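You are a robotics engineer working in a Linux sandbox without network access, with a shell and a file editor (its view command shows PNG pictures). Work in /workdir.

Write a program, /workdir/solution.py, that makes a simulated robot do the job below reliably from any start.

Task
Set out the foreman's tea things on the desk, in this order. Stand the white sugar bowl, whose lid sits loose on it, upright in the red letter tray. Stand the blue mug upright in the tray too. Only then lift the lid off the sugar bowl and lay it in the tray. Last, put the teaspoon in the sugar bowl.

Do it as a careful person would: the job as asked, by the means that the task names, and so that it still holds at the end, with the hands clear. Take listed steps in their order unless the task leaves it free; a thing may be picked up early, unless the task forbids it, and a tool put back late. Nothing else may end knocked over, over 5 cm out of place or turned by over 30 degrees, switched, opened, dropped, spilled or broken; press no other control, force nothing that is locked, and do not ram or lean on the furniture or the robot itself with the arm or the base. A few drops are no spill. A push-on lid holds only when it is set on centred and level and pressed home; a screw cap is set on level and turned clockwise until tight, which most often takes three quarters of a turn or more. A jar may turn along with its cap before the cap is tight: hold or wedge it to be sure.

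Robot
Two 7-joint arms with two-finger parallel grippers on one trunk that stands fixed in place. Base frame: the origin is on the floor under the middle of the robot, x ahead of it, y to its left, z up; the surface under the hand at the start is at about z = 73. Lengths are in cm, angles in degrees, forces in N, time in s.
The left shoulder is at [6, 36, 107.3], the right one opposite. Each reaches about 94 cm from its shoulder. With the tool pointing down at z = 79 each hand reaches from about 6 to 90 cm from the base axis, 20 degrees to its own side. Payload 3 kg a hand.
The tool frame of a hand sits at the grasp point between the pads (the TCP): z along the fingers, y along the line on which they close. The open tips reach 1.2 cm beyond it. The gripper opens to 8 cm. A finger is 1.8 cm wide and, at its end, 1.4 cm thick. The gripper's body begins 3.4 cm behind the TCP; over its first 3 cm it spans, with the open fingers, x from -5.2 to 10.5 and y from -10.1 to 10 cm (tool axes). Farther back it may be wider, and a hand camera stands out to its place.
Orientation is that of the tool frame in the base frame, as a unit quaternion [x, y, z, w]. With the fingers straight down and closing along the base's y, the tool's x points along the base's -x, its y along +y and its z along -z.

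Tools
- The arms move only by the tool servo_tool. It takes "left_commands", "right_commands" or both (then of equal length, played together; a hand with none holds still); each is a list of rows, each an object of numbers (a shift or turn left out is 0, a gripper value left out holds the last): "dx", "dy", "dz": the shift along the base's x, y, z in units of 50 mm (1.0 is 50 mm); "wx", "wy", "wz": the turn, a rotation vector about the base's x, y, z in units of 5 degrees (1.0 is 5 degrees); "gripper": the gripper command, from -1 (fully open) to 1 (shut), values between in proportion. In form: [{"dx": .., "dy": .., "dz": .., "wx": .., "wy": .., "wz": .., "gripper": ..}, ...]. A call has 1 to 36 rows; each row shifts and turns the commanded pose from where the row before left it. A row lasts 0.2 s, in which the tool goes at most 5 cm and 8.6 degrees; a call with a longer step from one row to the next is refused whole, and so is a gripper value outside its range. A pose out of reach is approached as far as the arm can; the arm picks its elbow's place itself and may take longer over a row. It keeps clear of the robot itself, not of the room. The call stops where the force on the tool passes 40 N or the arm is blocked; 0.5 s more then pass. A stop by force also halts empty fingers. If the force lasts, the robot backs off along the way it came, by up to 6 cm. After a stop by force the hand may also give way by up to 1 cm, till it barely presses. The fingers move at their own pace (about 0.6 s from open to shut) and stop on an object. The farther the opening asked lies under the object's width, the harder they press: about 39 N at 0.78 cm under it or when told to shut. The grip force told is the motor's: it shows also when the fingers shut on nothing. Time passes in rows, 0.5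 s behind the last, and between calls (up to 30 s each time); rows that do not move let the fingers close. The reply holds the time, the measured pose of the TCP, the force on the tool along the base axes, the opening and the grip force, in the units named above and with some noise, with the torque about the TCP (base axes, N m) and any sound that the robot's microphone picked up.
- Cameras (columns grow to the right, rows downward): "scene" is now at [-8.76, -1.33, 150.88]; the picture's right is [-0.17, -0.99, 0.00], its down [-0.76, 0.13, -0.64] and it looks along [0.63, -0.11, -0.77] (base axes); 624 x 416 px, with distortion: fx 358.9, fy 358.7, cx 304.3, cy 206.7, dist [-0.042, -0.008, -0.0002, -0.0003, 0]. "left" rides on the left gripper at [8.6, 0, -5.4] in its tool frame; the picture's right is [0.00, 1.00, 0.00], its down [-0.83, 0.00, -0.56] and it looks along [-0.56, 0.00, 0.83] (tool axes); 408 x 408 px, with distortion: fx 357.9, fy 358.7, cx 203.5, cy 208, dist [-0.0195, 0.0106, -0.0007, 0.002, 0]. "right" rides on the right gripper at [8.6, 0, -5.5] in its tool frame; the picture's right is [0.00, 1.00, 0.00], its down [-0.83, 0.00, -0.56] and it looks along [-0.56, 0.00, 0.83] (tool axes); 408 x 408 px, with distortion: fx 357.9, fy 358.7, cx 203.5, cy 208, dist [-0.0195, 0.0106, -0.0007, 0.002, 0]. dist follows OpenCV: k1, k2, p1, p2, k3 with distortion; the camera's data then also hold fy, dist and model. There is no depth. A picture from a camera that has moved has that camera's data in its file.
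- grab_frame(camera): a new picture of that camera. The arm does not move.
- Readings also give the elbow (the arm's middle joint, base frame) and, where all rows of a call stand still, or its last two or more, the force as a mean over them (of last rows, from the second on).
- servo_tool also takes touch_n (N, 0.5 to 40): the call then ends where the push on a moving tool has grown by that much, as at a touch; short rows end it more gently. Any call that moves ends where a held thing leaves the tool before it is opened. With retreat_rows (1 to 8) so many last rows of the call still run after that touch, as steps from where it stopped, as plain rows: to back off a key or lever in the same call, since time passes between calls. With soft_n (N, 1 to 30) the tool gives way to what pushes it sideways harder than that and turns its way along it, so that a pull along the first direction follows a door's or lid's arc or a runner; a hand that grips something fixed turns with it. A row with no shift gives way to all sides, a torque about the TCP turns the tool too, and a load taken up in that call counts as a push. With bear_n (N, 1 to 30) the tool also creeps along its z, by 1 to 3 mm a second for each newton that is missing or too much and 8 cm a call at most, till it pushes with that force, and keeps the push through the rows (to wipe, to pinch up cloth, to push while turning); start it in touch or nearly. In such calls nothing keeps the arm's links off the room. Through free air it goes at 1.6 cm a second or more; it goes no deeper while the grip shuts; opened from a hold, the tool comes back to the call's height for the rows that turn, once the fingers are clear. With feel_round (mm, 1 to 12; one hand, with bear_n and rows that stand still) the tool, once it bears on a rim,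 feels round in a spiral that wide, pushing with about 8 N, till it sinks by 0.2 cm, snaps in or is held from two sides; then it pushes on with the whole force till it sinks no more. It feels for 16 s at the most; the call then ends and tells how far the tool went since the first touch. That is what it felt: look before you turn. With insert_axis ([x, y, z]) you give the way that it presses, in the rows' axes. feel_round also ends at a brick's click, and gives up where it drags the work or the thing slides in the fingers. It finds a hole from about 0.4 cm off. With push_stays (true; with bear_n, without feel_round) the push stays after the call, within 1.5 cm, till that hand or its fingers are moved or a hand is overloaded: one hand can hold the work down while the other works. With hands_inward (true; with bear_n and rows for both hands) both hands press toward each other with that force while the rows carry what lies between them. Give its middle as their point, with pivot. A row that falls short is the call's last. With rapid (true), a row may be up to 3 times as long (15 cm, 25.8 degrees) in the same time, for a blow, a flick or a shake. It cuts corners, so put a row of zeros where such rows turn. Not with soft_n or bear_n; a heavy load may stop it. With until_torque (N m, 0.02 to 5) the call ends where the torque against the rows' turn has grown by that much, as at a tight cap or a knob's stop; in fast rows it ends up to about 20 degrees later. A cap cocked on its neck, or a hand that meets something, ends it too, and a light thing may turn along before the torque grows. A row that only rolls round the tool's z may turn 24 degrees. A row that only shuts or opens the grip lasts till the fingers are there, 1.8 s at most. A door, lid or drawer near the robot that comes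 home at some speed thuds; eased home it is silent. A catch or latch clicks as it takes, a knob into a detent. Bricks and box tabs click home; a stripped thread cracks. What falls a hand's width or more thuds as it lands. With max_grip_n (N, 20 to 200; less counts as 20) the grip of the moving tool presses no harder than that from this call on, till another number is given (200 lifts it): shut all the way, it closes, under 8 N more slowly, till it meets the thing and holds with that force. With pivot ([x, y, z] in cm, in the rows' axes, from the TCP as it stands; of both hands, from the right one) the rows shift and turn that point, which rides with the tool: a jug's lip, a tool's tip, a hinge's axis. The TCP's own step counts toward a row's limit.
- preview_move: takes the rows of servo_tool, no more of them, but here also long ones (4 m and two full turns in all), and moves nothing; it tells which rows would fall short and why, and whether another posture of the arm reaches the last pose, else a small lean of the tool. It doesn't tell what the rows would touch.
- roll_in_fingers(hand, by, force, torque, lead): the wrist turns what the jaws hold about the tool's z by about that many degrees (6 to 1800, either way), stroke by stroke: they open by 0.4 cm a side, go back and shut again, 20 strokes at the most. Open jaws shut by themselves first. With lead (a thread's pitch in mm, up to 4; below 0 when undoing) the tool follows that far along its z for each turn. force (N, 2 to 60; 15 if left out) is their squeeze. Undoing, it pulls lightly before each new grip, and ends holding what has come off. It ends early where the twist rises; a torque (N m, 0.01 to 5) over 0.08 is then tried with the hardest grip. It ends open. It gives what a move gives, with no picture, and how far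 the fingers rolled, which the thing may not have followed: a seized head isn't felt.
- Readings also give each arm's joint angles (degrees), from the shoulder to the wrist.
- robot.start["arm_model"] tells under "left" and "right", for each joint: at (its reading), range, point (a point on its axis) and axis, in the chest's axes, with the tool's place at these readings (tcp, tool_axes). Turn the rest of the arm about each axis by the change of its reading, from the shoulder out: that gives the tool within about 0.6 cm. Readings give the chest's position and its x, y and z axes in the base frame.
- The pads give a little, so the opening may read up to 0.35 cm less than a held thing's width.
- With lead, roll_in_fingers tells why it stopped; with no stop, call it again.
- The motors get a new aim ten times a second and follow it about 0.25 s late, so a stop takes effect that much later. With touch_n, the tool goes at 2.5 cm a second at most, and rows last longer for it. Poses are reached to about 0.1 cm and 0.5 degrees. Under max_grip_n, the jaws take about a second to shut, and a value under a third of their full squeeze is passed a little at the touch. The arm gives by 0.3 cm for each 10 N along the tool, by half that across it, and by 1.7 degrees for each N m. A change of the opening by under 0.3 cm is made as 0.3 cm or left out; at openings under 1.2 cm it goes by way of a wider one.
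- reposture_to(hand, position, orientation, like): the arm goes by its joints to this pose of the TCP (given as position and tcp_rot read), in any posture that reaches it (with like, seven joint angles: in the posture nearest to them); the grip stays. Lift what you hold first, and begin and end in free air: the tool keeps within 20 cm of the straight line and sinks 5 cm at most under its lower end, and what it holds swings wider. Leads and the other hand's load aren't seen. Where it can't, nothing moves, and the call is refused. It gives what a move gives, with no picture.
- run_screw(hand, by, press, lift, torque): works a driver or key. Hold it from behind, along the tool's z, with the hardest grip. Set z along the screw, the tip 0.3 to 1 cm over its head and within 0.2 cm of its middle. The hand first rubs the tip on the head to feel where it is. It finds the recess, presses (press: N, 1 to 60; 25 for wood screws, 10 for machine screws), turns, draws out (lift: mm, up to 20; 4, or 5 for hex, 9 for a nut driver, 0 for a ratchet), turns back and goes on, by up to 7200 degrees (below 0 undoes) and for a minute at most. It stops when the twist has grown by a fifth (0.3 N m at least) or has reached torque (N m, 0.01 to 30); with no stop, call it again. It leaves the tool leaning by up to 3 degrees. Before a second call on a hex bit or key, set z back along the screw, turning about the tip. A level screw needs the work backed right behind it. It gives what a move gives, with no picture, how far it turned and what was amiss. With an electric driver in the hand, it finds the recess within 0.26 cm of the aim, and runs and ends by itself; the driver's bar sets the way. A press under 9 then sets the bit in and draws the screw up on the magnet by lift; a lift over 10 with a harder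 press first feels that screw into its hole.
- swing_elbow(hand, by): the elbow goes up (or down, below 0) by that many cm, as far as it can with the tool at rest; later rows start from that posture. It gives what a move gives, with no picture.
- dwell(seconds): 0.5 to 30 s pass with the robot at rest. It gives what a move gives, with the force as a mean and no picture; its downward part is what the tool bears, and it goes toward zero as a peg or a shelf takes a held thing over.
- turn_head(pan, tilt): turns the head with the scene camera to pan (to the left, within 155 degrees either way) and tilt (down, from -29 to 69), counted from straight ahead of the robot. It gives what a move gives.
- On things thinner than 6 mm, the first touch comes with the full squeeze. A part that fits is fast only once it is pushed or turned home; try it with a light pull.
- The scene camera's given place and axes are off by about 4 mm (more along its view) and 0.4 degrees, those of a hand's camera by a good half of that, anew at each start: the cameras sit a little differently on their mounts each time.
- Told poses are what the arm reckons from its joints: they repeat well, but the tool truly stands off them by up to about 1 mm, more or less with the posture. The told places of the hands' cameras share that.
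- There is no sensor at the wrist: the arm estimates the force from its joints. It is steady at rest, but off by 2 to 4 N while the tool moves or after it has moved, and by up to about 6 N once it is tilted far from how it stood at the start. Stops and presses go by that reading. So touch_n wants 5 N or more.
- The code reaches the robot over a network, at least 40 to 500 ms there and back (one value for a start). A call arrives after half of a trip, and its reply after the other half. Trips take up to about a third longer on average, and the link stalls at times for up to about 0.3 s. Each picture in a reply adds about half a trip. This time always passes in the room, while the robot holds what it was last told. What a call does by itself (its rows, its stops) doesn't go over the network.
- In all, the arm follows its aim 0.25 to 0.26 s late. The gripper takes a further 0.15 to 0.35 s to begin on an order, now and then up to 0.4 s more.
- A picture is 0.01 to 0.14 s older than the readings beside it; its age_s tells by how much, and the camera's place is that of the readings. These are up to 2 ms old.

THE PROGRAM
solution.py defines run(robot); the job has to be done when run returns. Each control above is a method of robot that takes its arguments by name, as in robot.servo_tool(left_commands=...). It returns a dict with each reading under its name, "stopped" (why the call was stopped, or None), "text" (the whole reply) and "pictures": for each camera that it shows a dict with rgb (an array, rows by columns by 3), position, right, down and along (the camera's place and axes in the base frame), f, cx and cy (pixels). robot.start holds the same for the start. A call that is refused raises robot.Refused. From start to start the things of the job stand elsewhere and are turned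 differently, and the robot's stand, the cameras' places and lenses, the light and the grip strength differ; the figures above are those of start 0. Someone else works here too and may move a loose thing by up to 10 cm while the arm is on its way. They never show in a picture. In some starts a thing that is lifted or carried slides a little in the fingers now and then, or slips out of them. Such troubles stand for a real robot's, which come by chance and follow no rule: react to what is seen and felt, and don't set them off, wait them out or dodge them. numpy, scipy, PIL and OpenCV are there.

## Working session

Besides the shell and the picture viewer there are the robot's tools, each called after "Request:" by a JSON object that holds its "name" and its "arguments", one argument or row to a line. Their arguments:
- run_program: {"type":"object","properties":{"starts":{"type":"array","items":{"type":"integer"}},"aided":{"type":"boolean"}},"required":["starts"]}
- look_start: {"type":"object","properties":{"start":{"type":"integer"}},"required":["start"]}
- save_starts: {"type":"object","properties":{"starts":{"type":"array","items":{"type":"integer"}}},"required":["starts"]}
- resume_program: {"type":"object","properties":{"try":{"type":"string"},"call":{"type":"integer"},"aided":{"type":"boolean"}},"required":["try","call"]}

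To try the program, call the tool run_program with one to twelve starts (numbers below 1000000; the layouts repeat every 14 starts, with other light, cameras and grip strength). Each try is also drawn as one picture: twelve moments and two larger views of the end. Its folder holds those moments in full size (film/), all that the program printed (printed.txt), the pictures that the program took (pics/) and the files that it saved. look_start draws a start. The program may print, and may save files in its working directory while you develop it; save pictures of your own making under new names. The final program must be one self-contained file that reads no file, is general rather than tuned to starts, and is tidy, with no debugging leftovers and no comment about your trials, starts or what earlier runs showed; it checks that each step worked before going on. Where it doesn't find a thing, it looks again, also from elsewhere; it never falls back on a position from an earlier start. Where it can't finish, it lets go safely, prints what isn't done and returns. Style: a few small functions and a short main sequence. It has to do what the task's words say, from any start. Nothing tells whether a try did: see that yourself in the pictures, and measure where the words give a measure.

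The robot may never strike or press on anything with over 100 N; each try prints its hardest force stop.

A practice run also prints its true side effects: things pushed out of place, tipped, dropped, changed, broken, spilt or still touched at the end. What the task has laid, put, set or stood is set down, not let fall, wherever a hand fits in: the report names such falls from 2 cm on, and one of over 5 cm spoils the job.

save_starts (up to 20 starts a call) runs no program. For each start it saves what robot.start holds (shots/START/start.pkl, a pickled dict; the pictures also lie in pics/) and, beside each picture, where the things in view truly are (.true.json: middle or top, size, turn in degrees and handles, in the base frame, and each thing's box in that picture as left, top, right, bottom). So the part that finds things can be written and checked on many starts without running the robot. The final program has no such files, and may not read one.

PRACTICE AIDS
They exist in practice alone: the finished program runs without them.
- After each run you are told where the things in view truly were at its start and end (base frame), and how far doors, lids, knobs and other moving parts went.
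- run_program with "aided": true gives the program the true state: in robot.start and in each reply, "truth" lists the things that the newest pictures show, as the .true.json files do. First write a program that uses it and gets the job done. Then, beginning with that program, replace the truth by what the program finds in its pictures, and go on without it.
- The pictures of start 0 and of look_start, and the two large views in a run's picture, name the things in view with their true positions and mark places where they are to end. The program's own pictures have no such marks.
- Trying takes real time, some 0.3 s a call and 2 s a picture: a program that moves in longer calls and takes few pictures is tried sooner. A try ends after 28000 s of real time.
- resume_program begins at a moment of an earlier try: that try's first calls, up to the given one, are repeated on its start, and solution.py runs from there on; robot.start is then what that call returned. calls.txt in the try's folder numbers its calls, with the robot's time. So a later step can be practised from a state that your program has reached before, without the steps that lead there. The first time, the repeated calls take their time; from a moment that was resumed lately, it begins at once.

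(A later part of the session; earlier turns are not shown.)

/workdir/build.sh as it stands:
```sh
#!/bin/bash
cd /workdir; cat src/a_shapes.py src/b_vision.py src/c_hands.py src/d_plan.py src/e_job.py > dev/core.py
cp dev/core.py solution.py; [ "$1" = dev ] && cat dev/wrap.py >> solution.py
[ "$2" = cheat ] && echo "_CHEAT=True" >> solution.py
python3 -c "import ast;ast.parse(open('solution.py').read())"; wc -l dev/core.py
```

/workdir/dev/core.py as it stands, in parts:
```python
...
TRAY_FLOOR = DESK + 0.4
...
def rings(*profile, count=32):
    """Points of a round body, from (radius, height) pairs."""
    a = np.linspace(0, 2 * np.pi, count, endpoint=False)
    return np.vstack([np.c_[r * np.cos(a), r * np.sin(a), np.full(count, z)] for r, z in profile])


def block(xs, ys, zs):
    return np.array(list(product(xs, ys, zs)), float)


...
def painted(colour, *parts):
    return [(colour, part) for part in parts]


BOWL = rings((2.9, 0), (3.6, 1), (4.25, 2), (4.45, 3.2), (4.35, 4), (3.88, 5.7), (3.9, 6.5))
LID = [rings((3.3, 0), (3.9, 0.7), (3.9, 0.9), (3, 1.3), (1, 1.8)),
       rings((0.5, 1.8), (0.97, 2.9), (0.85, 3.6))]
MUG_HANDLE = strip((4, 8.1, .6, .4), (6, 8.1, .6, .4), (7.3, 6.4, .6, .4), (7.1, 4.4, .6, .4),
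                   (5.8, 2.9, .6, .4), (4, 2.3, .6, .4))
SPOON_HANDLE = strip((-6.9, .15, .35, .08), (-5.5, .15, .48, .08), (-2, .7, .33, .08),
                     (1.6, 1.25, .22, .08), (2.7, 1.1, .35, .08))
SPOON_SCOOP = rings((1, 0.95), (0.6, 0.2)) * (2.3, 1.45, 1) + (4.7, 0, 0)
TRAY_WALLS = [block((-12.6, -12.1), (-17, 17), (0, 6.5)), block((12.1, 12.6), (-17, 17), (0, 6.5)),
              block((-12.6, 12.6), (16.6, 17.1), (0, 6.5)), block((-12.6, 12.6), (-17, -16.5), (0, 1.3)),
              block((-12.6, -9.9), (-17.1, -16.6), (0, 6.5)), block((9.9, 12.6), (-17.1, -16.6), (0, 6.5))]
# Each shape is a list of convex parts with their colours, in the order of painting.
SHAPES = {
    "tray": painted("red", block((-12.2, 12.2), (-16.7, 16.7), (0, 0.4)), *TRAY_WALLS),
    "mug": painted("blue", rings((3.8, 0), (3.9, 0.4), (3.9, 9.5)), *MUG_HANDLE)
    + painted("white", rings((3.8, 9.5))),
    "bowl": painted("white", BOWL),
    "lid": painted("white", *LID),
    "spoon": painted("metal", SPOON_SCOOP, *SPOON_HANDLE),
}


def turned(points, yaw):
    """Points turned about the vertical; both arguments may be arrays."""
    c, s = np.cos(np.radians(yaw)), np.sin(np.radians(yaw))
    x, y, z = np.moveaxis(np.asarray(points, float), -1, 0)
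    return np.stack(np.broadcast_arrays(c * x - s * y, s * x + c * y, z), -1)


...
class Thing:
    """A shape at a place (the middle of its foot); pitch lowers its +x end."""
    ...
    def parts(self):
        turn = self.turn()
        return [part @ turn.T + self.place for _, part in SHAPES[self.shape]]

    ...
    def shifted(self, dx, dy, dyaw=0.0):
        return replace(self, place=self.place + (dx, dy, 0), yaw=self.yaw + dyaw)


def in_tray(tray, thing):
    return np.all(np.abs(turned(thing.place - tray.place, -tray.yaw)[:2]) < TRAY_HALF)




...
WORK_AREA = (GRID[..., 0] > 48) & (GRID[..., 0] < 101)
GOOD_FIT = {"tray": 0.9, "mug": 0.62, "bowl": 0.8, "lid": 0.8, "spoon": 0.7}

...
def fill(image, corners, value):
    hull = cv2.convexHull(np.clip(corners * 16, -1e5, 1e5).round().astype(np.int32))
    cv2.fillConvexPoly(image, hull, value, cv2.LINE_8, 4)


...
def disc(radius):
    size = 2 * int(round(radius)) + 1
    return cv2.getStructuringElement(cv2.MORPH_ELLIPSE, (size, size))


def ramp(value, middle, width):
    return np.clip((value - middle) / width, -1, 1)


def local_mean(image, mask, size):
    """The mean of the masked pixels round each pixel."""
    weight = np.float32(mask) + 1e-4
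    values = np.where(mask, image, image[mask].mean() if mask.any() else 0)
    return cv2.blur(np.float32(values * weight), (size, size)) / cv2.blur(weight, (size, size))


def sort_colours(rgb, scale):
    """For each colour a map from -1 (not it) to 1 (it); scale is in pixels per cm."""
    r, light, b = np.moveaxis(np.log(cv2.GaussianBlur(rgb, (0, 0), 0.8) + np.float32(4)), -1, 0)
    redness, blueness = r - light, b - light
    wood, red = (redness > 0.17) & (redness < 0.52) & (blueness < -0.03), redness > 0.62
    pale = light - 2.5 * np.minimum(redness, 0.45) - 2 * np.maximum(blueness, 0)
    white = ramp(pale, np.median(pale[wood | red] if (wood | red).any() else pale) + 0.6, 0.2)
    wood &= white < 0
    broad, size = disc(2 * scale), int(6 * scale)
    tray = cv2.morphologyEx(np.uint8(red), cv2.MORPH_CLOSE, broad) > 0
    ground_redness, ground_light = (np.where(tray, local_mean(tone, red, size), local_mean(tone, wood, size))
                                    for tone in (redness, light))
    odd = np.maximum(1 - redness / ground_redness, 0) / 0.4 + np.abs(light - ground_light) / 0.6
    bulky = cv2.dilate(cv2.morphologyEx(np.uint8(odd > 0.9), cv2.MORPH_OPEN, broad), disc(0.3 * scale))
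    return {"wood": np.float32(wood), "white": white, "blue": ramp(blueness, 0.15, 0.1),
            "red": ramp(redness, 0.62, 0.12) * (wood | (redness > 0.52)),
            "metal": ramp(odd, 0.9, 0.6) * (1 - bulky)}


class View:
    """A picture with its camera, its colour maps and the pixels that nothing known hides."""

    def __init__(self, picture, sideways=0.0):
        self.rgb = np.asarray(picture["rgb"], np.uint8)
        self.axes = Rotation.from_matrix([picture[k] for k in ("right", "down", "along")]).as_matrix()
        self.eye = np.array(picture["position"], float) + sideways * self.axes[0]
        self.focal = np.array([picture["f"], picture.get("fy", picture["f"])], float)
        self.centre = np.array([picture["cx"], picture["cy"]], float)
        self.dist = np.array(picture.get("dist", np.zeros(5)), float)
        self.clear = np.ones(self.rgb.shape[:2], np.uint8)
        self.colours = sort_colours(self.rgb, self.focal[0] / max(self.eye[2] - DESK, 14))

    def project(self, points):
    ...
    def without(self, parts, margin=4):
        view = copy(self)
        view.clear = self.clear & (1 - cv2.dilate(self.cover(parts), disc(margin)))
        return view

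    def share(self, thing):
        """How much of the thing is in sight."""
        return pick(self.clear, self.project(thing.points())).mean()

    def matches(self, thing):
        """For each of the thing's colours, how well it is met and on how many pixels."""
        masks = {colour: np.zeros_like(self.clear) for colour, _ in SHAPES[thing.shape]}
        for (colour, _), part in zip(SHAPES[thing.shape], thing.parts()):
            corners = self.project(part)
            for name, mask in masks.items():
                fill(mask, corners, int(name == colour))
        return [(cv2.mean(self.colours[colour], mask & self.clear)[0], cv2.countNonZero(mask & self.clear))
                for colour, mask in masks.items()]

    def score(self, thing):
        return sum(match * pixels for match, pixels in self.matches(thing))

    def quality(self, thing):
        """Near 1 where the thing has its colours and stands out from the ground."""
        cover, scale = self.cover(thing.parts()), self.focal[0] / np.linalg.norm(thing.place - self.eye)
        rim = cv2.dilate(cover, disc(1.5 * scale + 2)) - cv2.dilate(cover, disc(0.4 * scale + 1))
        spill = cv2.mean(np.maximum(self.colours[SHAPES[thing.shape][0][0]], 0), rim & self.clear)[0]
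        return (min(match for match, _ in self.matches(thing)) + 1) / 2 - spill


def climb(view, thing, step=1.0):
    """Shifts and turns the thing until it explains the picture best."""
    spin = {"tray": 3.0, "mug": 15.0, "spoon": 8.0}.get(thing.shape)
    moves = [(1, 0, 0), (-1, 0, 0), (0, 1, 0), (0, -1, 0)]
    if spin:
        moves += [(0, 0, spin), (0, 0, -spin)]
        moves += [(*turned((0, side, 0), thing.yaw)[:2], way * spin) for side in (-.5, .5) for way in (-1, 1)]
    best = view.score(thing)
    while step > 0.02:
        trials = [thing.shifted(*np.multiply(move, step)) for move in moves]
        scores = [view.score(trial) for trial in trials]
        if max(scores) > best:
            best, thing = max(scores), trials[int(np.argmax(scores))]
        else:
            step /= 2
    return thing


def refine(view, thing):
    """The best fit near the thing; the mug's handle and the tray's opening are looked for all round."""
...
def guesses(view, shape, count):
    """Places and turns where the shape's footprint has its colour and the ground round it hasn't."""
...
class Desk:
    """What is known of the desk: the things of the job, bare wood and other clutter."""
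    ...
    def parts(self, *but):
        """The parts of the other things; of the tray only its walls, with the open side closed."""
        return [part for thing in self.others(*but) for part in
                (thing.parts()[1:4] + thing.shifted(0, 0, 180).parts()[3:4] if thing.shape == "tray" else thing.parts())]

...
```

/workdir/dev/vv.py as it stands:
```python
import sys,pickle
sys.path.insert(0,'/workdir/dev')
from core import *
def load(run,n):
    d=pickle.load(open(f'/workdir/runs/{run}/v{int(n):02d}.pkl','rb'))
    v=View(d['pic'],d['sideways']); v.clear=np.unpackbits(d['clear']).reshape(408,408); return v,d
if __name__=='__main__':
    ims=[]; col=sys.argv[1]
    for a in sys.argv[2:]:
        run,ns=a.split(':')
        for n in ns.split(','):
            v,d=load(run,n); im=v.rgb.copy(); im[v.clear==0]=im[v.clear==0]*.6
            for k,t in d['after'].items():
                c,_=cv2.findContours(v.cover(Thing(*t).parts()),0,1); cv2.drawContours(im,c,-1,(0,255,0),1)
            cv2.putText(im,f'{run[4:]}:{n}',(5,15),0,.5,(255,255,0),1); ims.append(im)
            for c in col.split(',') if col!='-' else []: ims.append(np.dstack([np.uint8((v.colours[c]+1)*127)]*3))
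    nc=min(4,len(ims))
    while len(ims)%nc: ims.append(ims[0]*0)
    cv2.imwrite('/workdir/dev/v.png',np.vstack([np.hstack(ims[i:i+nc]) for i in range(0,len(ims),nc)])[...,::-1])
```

View /workdir/runs/008_start0/film.png

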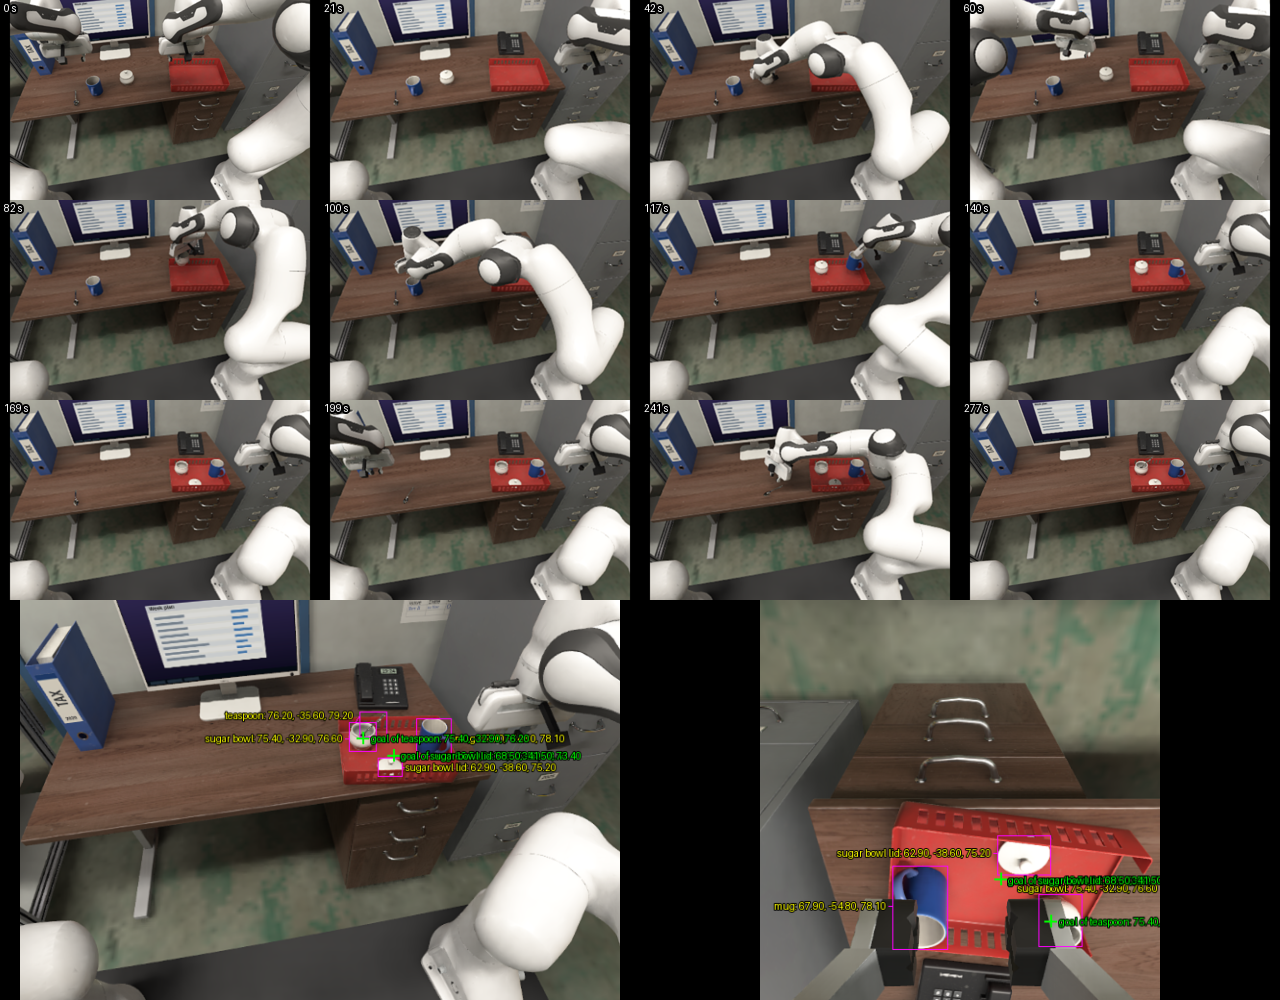

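```bash
cd /workdir; cat > dev/held.py <<'E'
import sys,glob,pickle,numpy as np
TN={'tray':'letter tray','mug':'mug','bowl':'sugar bowl','lid':'sugar bowl lid','spoon':'teaspoon'}
for run in sys.argv[1:]:
    for f in sorted(glob.glob(f'/workdir/runs/{run}/v*.pkl')):
        d=pickle.load(open(f,'rb'))
        if d['held']:
            t=[t for t in d['truth'] if t['name']==TN[d['held']]]
            if t: t=t[0]; print(run,f[-7:-4],d['held'],np.round(d['pose'],1).tolist(),'rel',np.round(np.array(t['centre'])-d['pose'][:3],1).tolist(),'yaw',t['yaw'],'tilt',t['tilt'],'foot',t['foot_top_z'])
E
python3 dev/held.py 008_start{0,1,4,5,6,7}; grep -h -B3 -A4 "left the tool" runs/008_start4/log.txt | cut -c1-200 | head -12; grep -h "RELEASE spoon" runs/008_start{0,1,7}/log.txt | cut -c1-180
```

```text
008_start0 v10 bowl [75.6, -32.6, 87.3, 30.0, 0.1, 0.2] rel [0.0, 0.0, -2.9] yaw 179.0 tilt 0 foot [81.2, 87.7]
008_start0 v14 mug [73.8, -55.0, 88.9, 33.8, 25.2, 0.2] rel [-3.2, 2.7, -5.4] yaw -158.0 tilt 4 foot [78.3, 88.6]
008_start0 v18 lid [62.9, -38.5, 83.6, 29.9, 0.0, 0.1] rel [-0.0, -0.0, -1.6] yaw 177.0 tilt 0 foot [80.2, 83.8]
008_start0 v25 spoon [64.2, 0.5, 75.7, -60.0, -0.2, 0.1] rel [0.2, -0.4, -0.6] yaw 120.0 tilt 3 foot [74.2, 75.9]
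008_start0 v29 spoon [76.4, -36.6, 89.5, 104.9, -33.8, -0.2] rel [-0.1, 0.7, -2.5] yaw 104.0 tilt 56 foot [80.8, 93.2]
008_start0 v30 spoon [71.4, -36.4, 98.0, -0.6, -0.1, -0.2] rel [4.8, 0.8, -18.8] yaw 104.0 tilt 47 foot [73.6, 84.9]
008_start1 v07 bowl [76.4, -16.9, 87.4, 44.9, 19.9, -0.0] rel [0.3, 0.4, -3.0] yaw -177.0 tilt 0 foot [81.2, 87.7]
008_start1 v11 mug [62.2, -19.0, 89.5, -77.0, 15.1, -0.2] rel [4.6, -0.7, -3.6] yaw -51.0 tilt 2 foot [80.9, 90.8]
008_start1 v15 lid [74.2, -32.9, 83.7, 60.2, -0.1, 0.1] rel [-0.1, -0.1, -1.6] yaw -178.0 tilt 0 foot [80.3, 83.9]
008_start1 v19 spoon [64.3, 7.6, 75.8, -90.1, 0.1, -0.2] rel [-0.0, -0.5, -0.5] yaw 90.0 tilt 4 foot [74.5, 76.2]
008_start1 v23 spoon [79.4, -19.2, 89.4, 134.6, -33.8, -0.4] rel [-0.5, 0.6, -2.5] yaw 135.0 tilt 56 foot [80.6, 93.1]
008_start1 v24 spoon [74.4, -20.1, 98.1, 12.7, 0.3, -0.2] rel [4.5, 1.6, -18.9] yaw 136.0 tilt 47 foot [73.6, 84.9]
008_start4 v07 bowl [61.3, -11.6, 84.2, -135.2, 0.2, 0.3] rel [0.0, -0.1, -3.1] yaw 164.0 tilt 1 foot [77.8, 84.5]
008_start4 v14 mug [76.2, -18.4, 83.1, 73.8, 14.8, 0.1] rel [4.5, 0.6, -3.5] yaw 58.0 tilt 2 foot [74.7, 84.5]
008_start4 v18 lid [73.2, -10.0, 84.6, -14.9, 0.3, 0.5] rel [0.1, 0.0, -1.6] yaw 150.0 tilt 0 foot [81.2, 84.8]
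008_start5 v07 bowl [64.5, -11.4, 87.4, 120.3, 20.0, -0.1] rel [-0.2, 0.4, -2.9] yaw -135.0 tilt 0 foot [81.2, 87.7]
008_start5 v11 mug [79.3, -22.8, 82.7, 94.8, -0.2, 0.0] rel [3.7, 2.0, -3.2] yaw 89.0 tilt 1 foot [74.7, 84.4]
008_start5 v15 lid [67.5, -22.6, 84.6, 120.4, 0.0, 0.4] rel [0.0, 0.0, -1.5] yaw -135.0 tilt 0 foot [81.3, 84.9]
008_start6 v07 bowl [59.3, -19.3, 84.1, -15.1, 10.1, -0.1] rel [0.3, -0.0, -2.9] yaw 180.0 tilt 0 foot [77.9, 84.5]
008_start6 v11 mug [61.1, 5.0, 82.3, -57.6, 0.1, 0.5] rel [4.8, 1.9, -3.1] yaw 1.0 tilt 1 foot [74.3, 84.0]
008_start6 v15 mug [75.0, -28.2, 82.6, 117.9, -0.1, -0.1] rel [4.2, 3.1, -3.2] yaw 57.0 tilt 2 foot [74.5, 84.4]
008_start6 v19 lid [71.4, -17.3, 84.7, -14.8, 0.1, 0.4] rel [0.1, -0.1, -1.6] yaw 165.0 tilt 0 foot [81.3, 84.9]
008_start7 v07 bowl [61.1, -10.4, 87.2, -209.5, 0.1, 0.0] rel [-0.1, 0.0, -2.9] yaw 136.0 tilt 0 foot [81.0, 87.5]
008_start7 v11 mug [71.4, -6.3, 89.6, 3.0, 14.9, -0.3] rel [-0.8, -5.1, -3.7] yaw -123.0 tilt 2 foot [80.8, 90.9]
008_start7 v15 lid [64.0, -26.0, 81.2, 60.2, 0.1, 0.1] rel [0.1, 0.1, -1.6] yaw 135.0 tilt 0 foot [77.8, 81.4]
008_start7 v19 spoon [62.0, -14.0, 89.6, -74.9, 26.3, -0.1] rel [-0.2, 0.7, -2.7] yaw 104.0 tilt 56 foot [80.7, 93.1]
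008_start7 v20 spoon [58.1, -10.6, 98.1, -41.6, 0.3, -0.0] rel [3.6, -2.8, -18.7] yaw 104.0 tilt 49 foot [73.6, 85.2]
  79.3 l n=4  [90.42, 18.95, 81.47, -14.88, 24.79, 0.21] F=[-0.1, 0.9, 2.0] w=0.58 j=[18, 72, -12, 51, 19, 34, -12]  
  80.5 l n=3  [90.4, 18.9, 82.98, -14.55, 24.76, -0.69] F=[-0.1, 0.0, -4.2] w=0.58 j=[18, 69, -12, 52, 20, 35, -12]  
PLAN mug left c=6.8 g=[90.4, 18.9, 81.4, -15.0, 25.0, 0.0] r=[68.6, -4.8, 81.8, -122.0, 25.0, 0.0] goal=[71.5, -7.2, 73.4],0 1.6s
  84.7 l n=16  [76.4, 3.5, 89.41, -83.73, 24.69, -0.21] F=[0.8, 0.3, -2.5] w=0.0 j=[11, 48, 14, 78, 16, 45, -75] STOP stopped in row 11 (left hand): the held thing left the tool; the comma 
MISHAP <run_path>.Mishap: stopped in row 11 (left hand): the held thing left the tool; the commanded pose is now the measured one
  86.0 l n=4  [76.4, 3.49, 89.4, -83.71, 24.77, -0.3] F=[0.6, 0.8, -2.9] w=0.0 j=[11, 48, 14, 78, 16, 45, -75]  
RELEASE mug {'name': 'mug', 'centre': [78.3, 5.6, 77.7], 'size': [11.6, 7.8, 9.5], 'yaw': 46.0, 'tilt': 0, 'foot_top_z': [73.0, 82.5], 'handles': [[81.9, 9.4, 78.5]]}
  87.8 l n=4  [76.4, 3.49, 89.4, -83.71, 24.77, -0.3] F=[0.6, 0.8, -2.9] w=3.6 j=[11, 48, 14, 78, 16, 45, -75]  
  89.2 l n=4  [76.33, 3.54, 96.41, -83.71, 24.77, -0.3] F=[0.6, 1.1, -2.0] w=3.6 j=[10, 43, 15, 77, 16, 51, -72]  
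RELEASE spoon {'name': 'teaspoon', 'centre': [65.8, 26.7, 73.7], 'size': [14.0, 2.9, 1.4], 'yaw': 162.0, 'tilt': 5, 'foot_top_z': [72.9, 74.5], 'handles': [[67.6, 26.1, 73.7]]}
RELEASE spoon {'name': 'teaspoon', 'centre': [64.5, 0.0, 73.7], 'size': [14.0, 2.9, 1.4], 'yaw': 120.0, 'tilt': 3, 'foot_top_z': [72.9, 74.5], 'handles': [[65.5, -1.7, 73.7]]}
RELEASE spoon {'name': 'teaspoon', 'centre': [76.3, -35.7, 79.5], 'size': [14.0, 2.9, 1.4], 'yaw': 104.0, 'tilt': 51, 'foot_top_z': [73.7, 85.4], 'handles': [[76.6, -36.9, 81.0]]}
RELEASE spoon {'name': 'teaspoon', 'centre': [64.3, 7.0, 73.7], 'size': [14.0, 2.9, 1.4], 'yaw': 90.0, 'tilt': 4, 'foot_top_z': [72.9, 74.5], 'handles': [[64.3, 5.1, 73.7]]}
RELEASE spoon {'name': 'teaspoon', 'centre': [78.7, -18.4, 79.4], 'size': [14.0, 2.9, 1.4], 'yaw': 135.0, 'tilt': 50, 'foot_top_z': [73.6, 85.3], 'handles': [[79.6, -19.3, 80.9]]}
RELEASE spoon {'name': 'teaspoon', 'centre': [61.7, -13.3, 79.6], 'size': [14.0, 2.9, 1.4], 'yaw': 104.0, 'tilt': 52, 'foot_top_z': [73.7, 85.6], 'handles': [[62.0, -14.5, 81.2]]}
```

```bash
cd /workdir; python3 - <<'E'
import glob,pickle
for f in sorted(glob.glob('runs/008_start0/v*.pkl'))[9:17]:
    d=pickle.load(open(f,'rb')); print(f[-7:],[(t['name'][-6:],t['centre'],t['yaw']) for t in d['truth'] if t['name'] in('letter tray','sugar bowl','mug')])
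E
grep -h -A12 "PLAN spoon" runs/008_start4/log.txt | cut -c1-210 | sed -e 's/ j=\[.*\]//' -e 's/, /,/g' | head -24; python3 dev/vv.py - 008_start0:14,24,29,30 008_start7:18,19,20 008_start1:24
```

```text
v10.pkl [('r bowl', [75.6, -32.6, 84.4], 179.0), ('mug', [66.2, 22.2, 77.7], 176.0), ('r tray', [68.6, -41.1, 76.2], 170.0)]
v11.pkl [('r bowl', [75.5, -32.7, 76.6], 177.0), ('mug', [66.2, 22.2, 77.7], 176.0), ('r tray', [68.6, -41.1, 76.3], 170.0)]
v12.pkl [('r bowl', [75.5, -32.7, 76.6], 177.0), ('mug', [66.2, 22.2, 77.7], 176.0)]
v13.pkl [('r bowl', [75.5, -32.7, 76.6], 177.0), ('mug', [66.2, 22.2, 77.7], 176.0)]
v14.pkl [('r bowl', [75.4, -32.8, 76.6], 178.0), ('mug', [70.6, -52.3, 83.5], -158.0), ('r tray', [68.5, -41.4, 76.2], 171.0)]
v15.pkl [('r bowl', [75.4, -32.9, 76.6], 178.0), ('mug', [67.9, -54.8, 78.1], -157.0)]
v16.pkl [('r bowl', [75.4, -32.9, 76.6], 178.0), ('mug', [67.9, -54.8, 78.1], -157.0), ('r tray', [68.5, -41.5, 76.2], 171.0)]
v17.pkl [('r bowl', [75.4, -32.9, 76.6], 178.0), ('mug', [67.9, -54.8, 78.1], -157.0), ('r tray', [68.5, -41.5, 76.2], 171.0)]
PLAN spoon left c=18.7 g=[62.0,8.9,75.0,16.0,0.0,-20.0] r=[64.9,26.5,75.0,-60.0,0.0,-20.0] goal=[63.5,28.0,73.0],120 1.3s
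  155.6 r n=13  [35.09,-48.06,108.01,0.34,0.0,0.11] F=[0.3,-0.1,2.8] w=4.57  
  159.0 l n=14  [62.05,8.84,84.07,15.78,0.2,-19.56] F=[-2.4,-1.6,-0.6] w=3.6  
  160.6 l n=4  [62.06,8.81,84.05,15.78,0.18,-19.67] F=[-1.4,-0.7,-0.8] w=2.59  
LOOK 20 0.2s | spoon q0.86 e=[-0.27,-0.14,0.0] 0 lost []
PLAN spoon left c=18.1 g=[62.0,8.9,75.0,16.0,0.0,-20.0] r=[64.9,26.5,75.0,-60.0,0.0,-20.0] goal=[63.5,28.0,73.0],120 1.6s
  163.7 l n=2  [62.04,8.88,79.1,15.78,0.18,-19.67] F=[-0.7,0.3,-1.7] w=2.59  
LOOK 21 0.2s | spoon q0.84 e=[-0.25,-0.16,0.0] 0 lost []
PLAN spoon left c=18.1 g=[62.0,8.9,75.0,16.0,0.0,-20.0] r=[64.9,26.5,75.0,-60.0,0.0,-20.0] goal=[63.5,28.0,73.0],120 1.6s
  168.1 l n=8 T [62.01,8.82,75.52,15.78,0.18,-19.67] F=[-2.3,0.7,-1.9] w=2.59  
  169.7 l n=6 T [62.02,8.84,75.12,15.78,0.18,-19.67] F=[-0.8,-0.2,-0.6] w=2.59 STOP stopped in row 5 (left hand): the force on the tool changed by as much 
  171.3 l n=4  [62.02,8.84,75.11,15.78,0.18,-19.67] F=[-0.9,0.3,-0.5] w=0.0  
MISHAP <run_path>.Mishap: the fingers missed it
RELEASE spoon {'name': 'teaspoon','centre': [60.3,7.1,73.7],'size': [14.0,2.9,1.4],'yaw': -169.0,'tilt': 13,'foot_top_z': [72.7,74.8],'handles': [[62.2,7.5,73.7]]}
  173.1 l n=4  [62.02,8.84,75.12,15.78,0.18,-19.67] F=[-0.4,0.2,-0.5] w=2.59  
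  173.8 l n=1  [62.03,8.84,75.55,15.78,0.18,-19.67] F=[1.1,-0.8,-1.2] w=2.59  
  175.2 l n=4  [62.09,8.84,82.5,15.78,0.2,-19.56] F=[-1.6,0.5,-0.9] w=2.59  
  177.6 l n=9  [55.74,10.31,98.05,-26.96,0.16,-0.2] F=[1.3,-0.1,-0.3] w=2.59  
LOOK 22 2.3s | spoon q0.73 e=[-0.59,0.15,0.3] 2 | bowl q0.92 e=[-0.16,-0.38,0.0] lost []
MISHAP <run_path>.Mishap: there is no room for the hand
MISHAP <run_path>.Mishap: there is no room for the hand
```

View /workdir/dev/v.png

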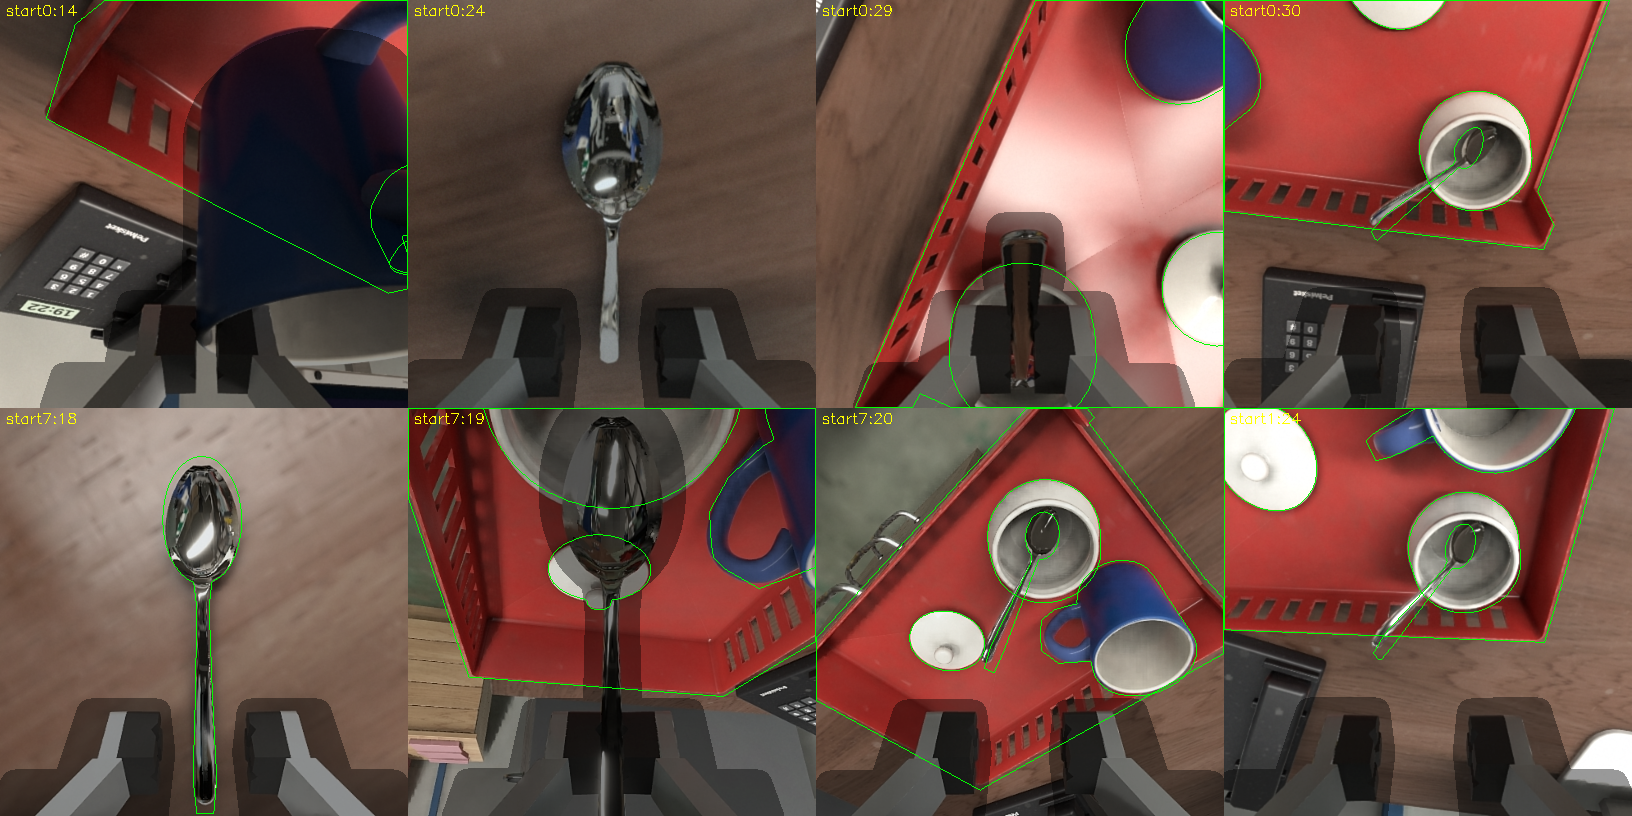

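```bash
cd /workdir; python3 - <<'E'
s=open('src/a_shapes.py').read()
a=s.index('BOWL = rings');b=s.index('MUG_HANDLE')
s=s[:a]+s[b:]
a=s.index('SHAPES = {');b=s.index('def turned')
s=s[:a]+'''SHAPES = {
    "tray": painted("red", block((-12.2, 12.2), (-16.7, 16.7), (0, 0.4)), *TRAY_WALLS),
    "mug": painted("blue", rings((3.8, 0), (3.9, 0.4), (3.9, 9.5)), *MUG_HANDLE)
    + painted("shaded", rings((3.8, 9.5))),
    "bowl": painted("shaded", rings((2.9, 0), (3.6, 1), (4.25, 2), (4.45, 3.2), (4.35, 4), (3.88, 5.7), (3.9, 6.5)))
    + painted("white", rings((3.9, 6.55))) + painted("shaded", rings((3.2, 6.55))),
    "lid": painted("white", rings((3.3, 0), (3.9, 0.7), (3.9, 0.9), (3, 1.3), (1, 1.8)),
                   rings((0.5, 1.8), (0.97, 2.9), (0.85, 3.6))),
    "spoon": painted("metal", SPOON_SCOOP, *SPOON_HANDLE),
}


'''+s[b:]
open('src/a_shapes.py','w').write(s)
s=open('src/b_vision.py').read()
a=s.index('def local_mean');b=s.index('class View')
s=s[:a]+'''def sort_colours(rgb, scale):
    """For each colour a map from -1 (not it) to 1 (it), and one of edges; scale is in pixels per cm."""
    logs = np.log(cv2.GaussianBlur(rgb, (0, 0), 0.8) + np.float32(10))
    light, redness, blueness = logs[..., 1], logs[..., 0] - logs[..., 1], logs[..., 2] - logs[..., 1]
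    wood, red = (redness > 0.15) & (redness < 0.48) & (blueness < -0.03), redness > 0.56
    pale = light - 2.5 * np.minimum(redness, 0.42) - 2 * np.maximum(blueness, 0)
    white = ramp(pale, np.median(pale[wood | red] if (wood | red).any() else pale) + 0.55, 0.2)
    blue, wood = ramp(blueness, 0.11, 0.09), wood & (white < 0)
    broad = np.ones((int(3.4 * scale) | 1,) * 2, np.uint8)
    narrow = (np.maximum(cv2.morphologyEx(light, cv2.MORPH_BLACKHAT, broad),
                         cv2.morphologyEx(light, cv2.MORPH_TOPHAT, broad)) / 0.6
              + cv2.morphologyEx(np.minimum(redness, 0.5), cv2.MORPH_BLACKHAT, broad) / 0.16)
    slopes = [cv2.Sobel(logs, -1, *way, scale=1 / 8) for way in ((1, 0), (0, 1))]
    edge = np.tanh(np.sqrt(np.sum(slopes[0] ** 2 + slopes[1] ** 2, axis=-1)) / 0.1)
    return {"wood": np.float32(wood), "white": white, "blue": blue,
            "shaded": np.maximum(np.maximum(white, ramp(-redness, -0.16, 0.06)), -0.3) - np.maximum(blue, 0) * 2,
            "red": ramp(redness, 0.56, 0.1) * (wood | (redness > 0.48)),
            "metal": ramp(narrow, 1.1, 0.6), "edge": cv2.GaussianBlur(edge, (0, 0), 0.8)}


'''+s[b:]
a=s.index('    def matches(');b=s.index('def climb')
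s=s[:a]+'''    def matches(self, thing):
        """The mean evidence and the count of pixels for each of the thing's colours, then for its outline."""
        masks = {colour: np.zeros_like(self.clear) for colour, _ in SHAPES[thing.shape]}
        for (colour, _), part in zip(SHAPES[thing.shape], thing.parts()):
            corners = self.project(part)
            for name, mask in masks.items():
                fill(mask, corners, int(name == colour))
        cover = np.max(list(masks.values()), axis=0)
        masks["edge"] = cv2.morphologyEx(cover, cv2.MORPH_GRADIENT, disc(1))
        return np.array([(cv2.mean(self.colours[colour], mask & self.clear)[0], cv2.countNonZero(mask & self.clear))
                         for colour, mask in masks.items()])

    def score(self, thing):
        *colours, edge = np.prod(self.matches(thing), axis=1)
        return sum(colours) + EDGE_WEIGHT * edge

    def quality(self, thing):
        """Near 1 where the thing has both its colours and its outline."""
        *colours, edge = self.matches(thing)[:, 0]
        return (min(colours) + 1) / 4 + edge / 2


'''+s[b:]
s=s.replace('GOOD_FIT =','EDGE_WEIGHT = 3.0\nGOOD_FIT =')
open('src/b_vision.py','w').write(s)
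E
./build.sh dev cheat
cat > dev/ev.py <<'E'
import sys,glob,pickle,time
sys.path.insert(0,'/workdir/dev')
from core import *
import core
from multiprocessing import Pool
cv2.setNumThreads(1)
TN={'tray':'letter tray','mug':'mug','bowl':'sugar bowl','lid':'sugar bowl lid','spoon':'teaspoon'}
def truths(d):
    T={t['name']:t for t in d['truth']}; out={}
    for n in SHAPES:
        t=T.get(TN[n])
        if t and n!=d['held'] and t['tilt']<8 and t['foot_top_z'][0]<(80 if n=='lid' and d['held']!='bowl' else 73.6):
            p=np.r_[t['centre'][:2],max(t['foot_top_z'][0],73)]
            if n=='mug': p=p-turned((1.9,0,0),t['yaw'])
            out[n]=Thing(n,p,t['yaw'])
    return out
def one(f):
    d=pickle.load(open(f,'rb')); v=View(d['pic'],d['sideways']); v.clear=np.unpackbits(d['clear']).reshape(408,408)
    D=Desk(); D.things=truths(d); D.lid_on='lid' in D.things and D.things['lid'].place[2]>76
    rng=np.random.default_rng(abs(hash(f[-20:]))%1000); res=[]
    for n,t in D.things.items():
        if n=='lid' and D.lid_on: continue
        w=v.without(D.parts(n) if n=='spoon' else D.parts(n,'tray')); sh=w.share(t); dist=np.linalg.norm(t.place-v.eye)
        if sh>.3:
            g=refine(w,t.shifted(*rng.uniform(-.7,.7,2),rng.uniform(-3,3)))
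            e=g.place-t.place; r=v.axes[0]
            res.append(('pos',f,n,sh,dist,e@r,e@np.cross(r,(0,0,1)),(g.yaw-t.yaw+180)%360-180,w.quality(g),w.matches(g)[:,0].round(2).tolist()))
            a=rng.uniform(0,6.28); g=refine(w,t.shifted(*rng.uniform(3,9)*np.array([np.cos(a),np.sin(a)]),rng.uniform(-10,10)))
            if np.linalg.norm(g.place-t.place)>1.5 and w.share(g)>.3: res.append(('neg',f,n,w.share(g),dist,0,0,0,w.quality(g),w.matches(g)[:,0].round(2).tolist()))
    if DET:
      for n in SHAPES:
        if n==d['held'] or (n=='lid' and D.lid_on): continue
        w=v.without(D.parts(n) if n=='spoon' else D.parts(n,'tray')); t=D.things.get(n); hit=False
        for g in guesses(w,n,1 if n=='tray' else 3):
            if 'tray' in D.things and n!='tray' and in_tray(D.things['tray'],g): g=replace(g,place=np.r_[g.place[:2],TRAY_FLOOR])
            g=refine(w,g)
            if t and np.linalg.norm(g.place-t.place)<1.5 and (n!='spoon' or abs((g.yaw-t.yaw+180)%360-180)<20): hit=True
            elif w.share(g)>.8: res.append(('fp',f,n,w.share(g),np.linalg.norm(g.place-v.eye),*g.place[:2],0,w.quality(g),w.matches(g)[:,0].round(2).tolist()))
        if t and w.share(t)>.85 and not hit: res.append(('miss',f,n,w.share(t),0,0,0,0,0,[]))
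    return res
DET='det' in sys.argv
if __name__=='__main__':
    fs=[f for a in sys.argv[1:] if a!='det' for f in sorted(glob.glob(f'/workdir/runs/{a}/v*.pkl'))]
    R=[r for rs in Pool(2).map(one,fs) for r in rs]; pickle.dump(R,open('/workdir/dev/ev.pkl','wb'))
    nm=lambda r:r[1].split('/')[-2]+':'+r[1][-6:-4]
    for n in SHAPES:
        for lo,hi in ((0,24),(24,45),(45,200)):
            P=[r for r in R if r[0]=='pos' and r[2]==n and lo<=r[4]<hi and r[3]>(.75 if n=='tray' else .4)]
            if not P: continue
            A=np.array([r[5:9] for r in P]); print(f'{n:5s} {lo}-{hi} n={len(P)} lat {A[:,0].mean():.2f}±{A[:,0].std():.2f} max {abs(A[:,0]).max():.2f} lon {A[:,1].mean():.2f}±{A[:,1].std():.2f} max {abs(A[:,1]).max():.2f} yawmax {abs(A[:,2]).max():.0f} q {np.percentile(A[:,3],[0,10,50]).round(2)}')
        P=sorted([r for r in R if r[0]=='pos' and r[2]==n and r[3]>(.75 if n=='tray' else .4)],key=lambda r:r[8])[:3]; print('   low',[(nm(r),round(r[3],1).item(),r[9]) for r in P])
        for k in ('neg','fp','miss'):
            N=sorted([r for r in R if r[0]==k and r[2]==n and (k=='miss' or r[3]>(.75 if n=='tray' else .4))],key=lambda r:-r[8])
            if N: print('  ',k,len(N),[(nm(r),round(float(r[8]),2),r[9]) for r in N[:3]])
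E
time python3 dev/ev.py '008_*'
```

```text
830 dev/core.py
tray  24-45 n=2 lat -0.41±0.33 max 0.74 lon -0.08±0.16 max 0.24 yawmax 0 q [0.81 0.81 0.84]
tray  45-200 n=3 lat -0.12±0.12 max 0.26 lon 0.39±0.20 max 0.54 yawmax 1 q [0.82 0.83 0.86]
   low [('008_start7:08', 0.8, [0.86, 0.68]), ('008_start7:03', 0.8, [0.9, 0.69]), ('008_start4:03', 1.0, [0.94, 0.75])]
mug   0-24 n=14 lat -0.07±0.18 max 0.69 lon -0.08±0.20 max 0.40 yawmax 18 q [0.65 0.72 0.78]
mug   24-45 n=22 lat -0.03±0.17 max 0.56 lon 0.04±0.20 max 0.50 yawmax 170 q [0.6  0.79 0.85]
mug   45-200 n=11 lat 0.01±0.12 max 0.27 lon -0.05±0.36 max 0.81 yawmax 8 q [0.78 0.83 0.88]
   low [('008_start4:11', 0.4, [0.67, 0.0, 0.7]), ('008_start7:19', 0.4, [0.76, 0.36, 0.62]), ('008_start7:09', 0.7, [0.82, 0.95, 0.52])]
   neg 6 [('008_start5:10', 0.53, [0.4, 0.89, 0.36]), ('008_start5:03', 0.38, [-0.27, 0.95, 0.4]), ('008_start7:12', 0.37, [0.43, -0.31, 0.4])]
bowl  0-24 n=20 lat 0.34±1.07 max 3.81 lon 0.15±0.24 max 0.76 yawmax 3 q [0.61 0.7  0.9 ]
bowl  24-45 n=25 lat -0.01±0.14 max 0.47 lon 0.05±0.21 max 0.46 yawmax 3 q [0.72 0.86 0.95]
bowl  45-200 n=15 lat -0.07±0.12 max 0.30 lon 0.29±1.09 max 4.23 yawmax 3 q [0.76 0.84 0.96]
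   low [('008_start5:06', 1.0, [0.7, 0.96, 0.36]), ('008_start5:05', 1.0, [0.78, 0.9, 0.32]), ('008_start7:06', 1.0, [0.98, 0.74, 0.55])]
   neg 6 [('008_start7:10', 0.81, [0.87, 0.7, 0.77]), ('008_start5:08', 0.62, [0.97, 0.8, 0.34]), ('008_start5:05', 0.61, [0.78, 0.89, 0.32])]
lid   24-45 n=9 lat -0.02±0.06 max 0.13 lon -0.02±0.13 max 0.28 yawmax 2 q [0.94 0.95 0.98]
   low [('008_start7:20', 1.0, [0.92, 0.93]), ('008_start7:16', 1.0, [0.93, 0.95]), ('008_start1:23', 0.4, [0.99, 0.94])]
   neg 2 [('008_start1:24', 0.75, [0.76, 0.62]), ('008_start1:16', 0.48, [0.25, 0.33])]
spoon 0-24 n=17 lat -0.08±0.13 max 0.51 lon -0.35±0.71 max 1.99 yawmax 3 q [0.66 0.72 0.85]
spoon 24-45 n=12 lat 0.10±0.63 max 1.92 lon -0.34±0.32 max 0.74 yawmax 6 q [0.78 0.82 0.86]
spoon 45-200 n=14 lat -0.22±0.28 max 0.94 lon -0.12±0.28 max 0.61 yawmax 7 q [0.71 0.79 0.81]
   low [('008_start0:28', 1.0, [0.61, 0.52]), ('008_start4:02', 1.0, [0.42, 0.71]), ('008_start6:22', 0.7, [0.77, 0.55])]
   neg 14 [('008_start0:27', 0.67, [0.68, 0.49]), ('008_start0:22', 0.61, [0.32, 0.55]), ('008_start1:22', 0.6, [0.78, 0.32])]
real	0m24.475s
user	0m46.385s
sys	0m0.834s
```

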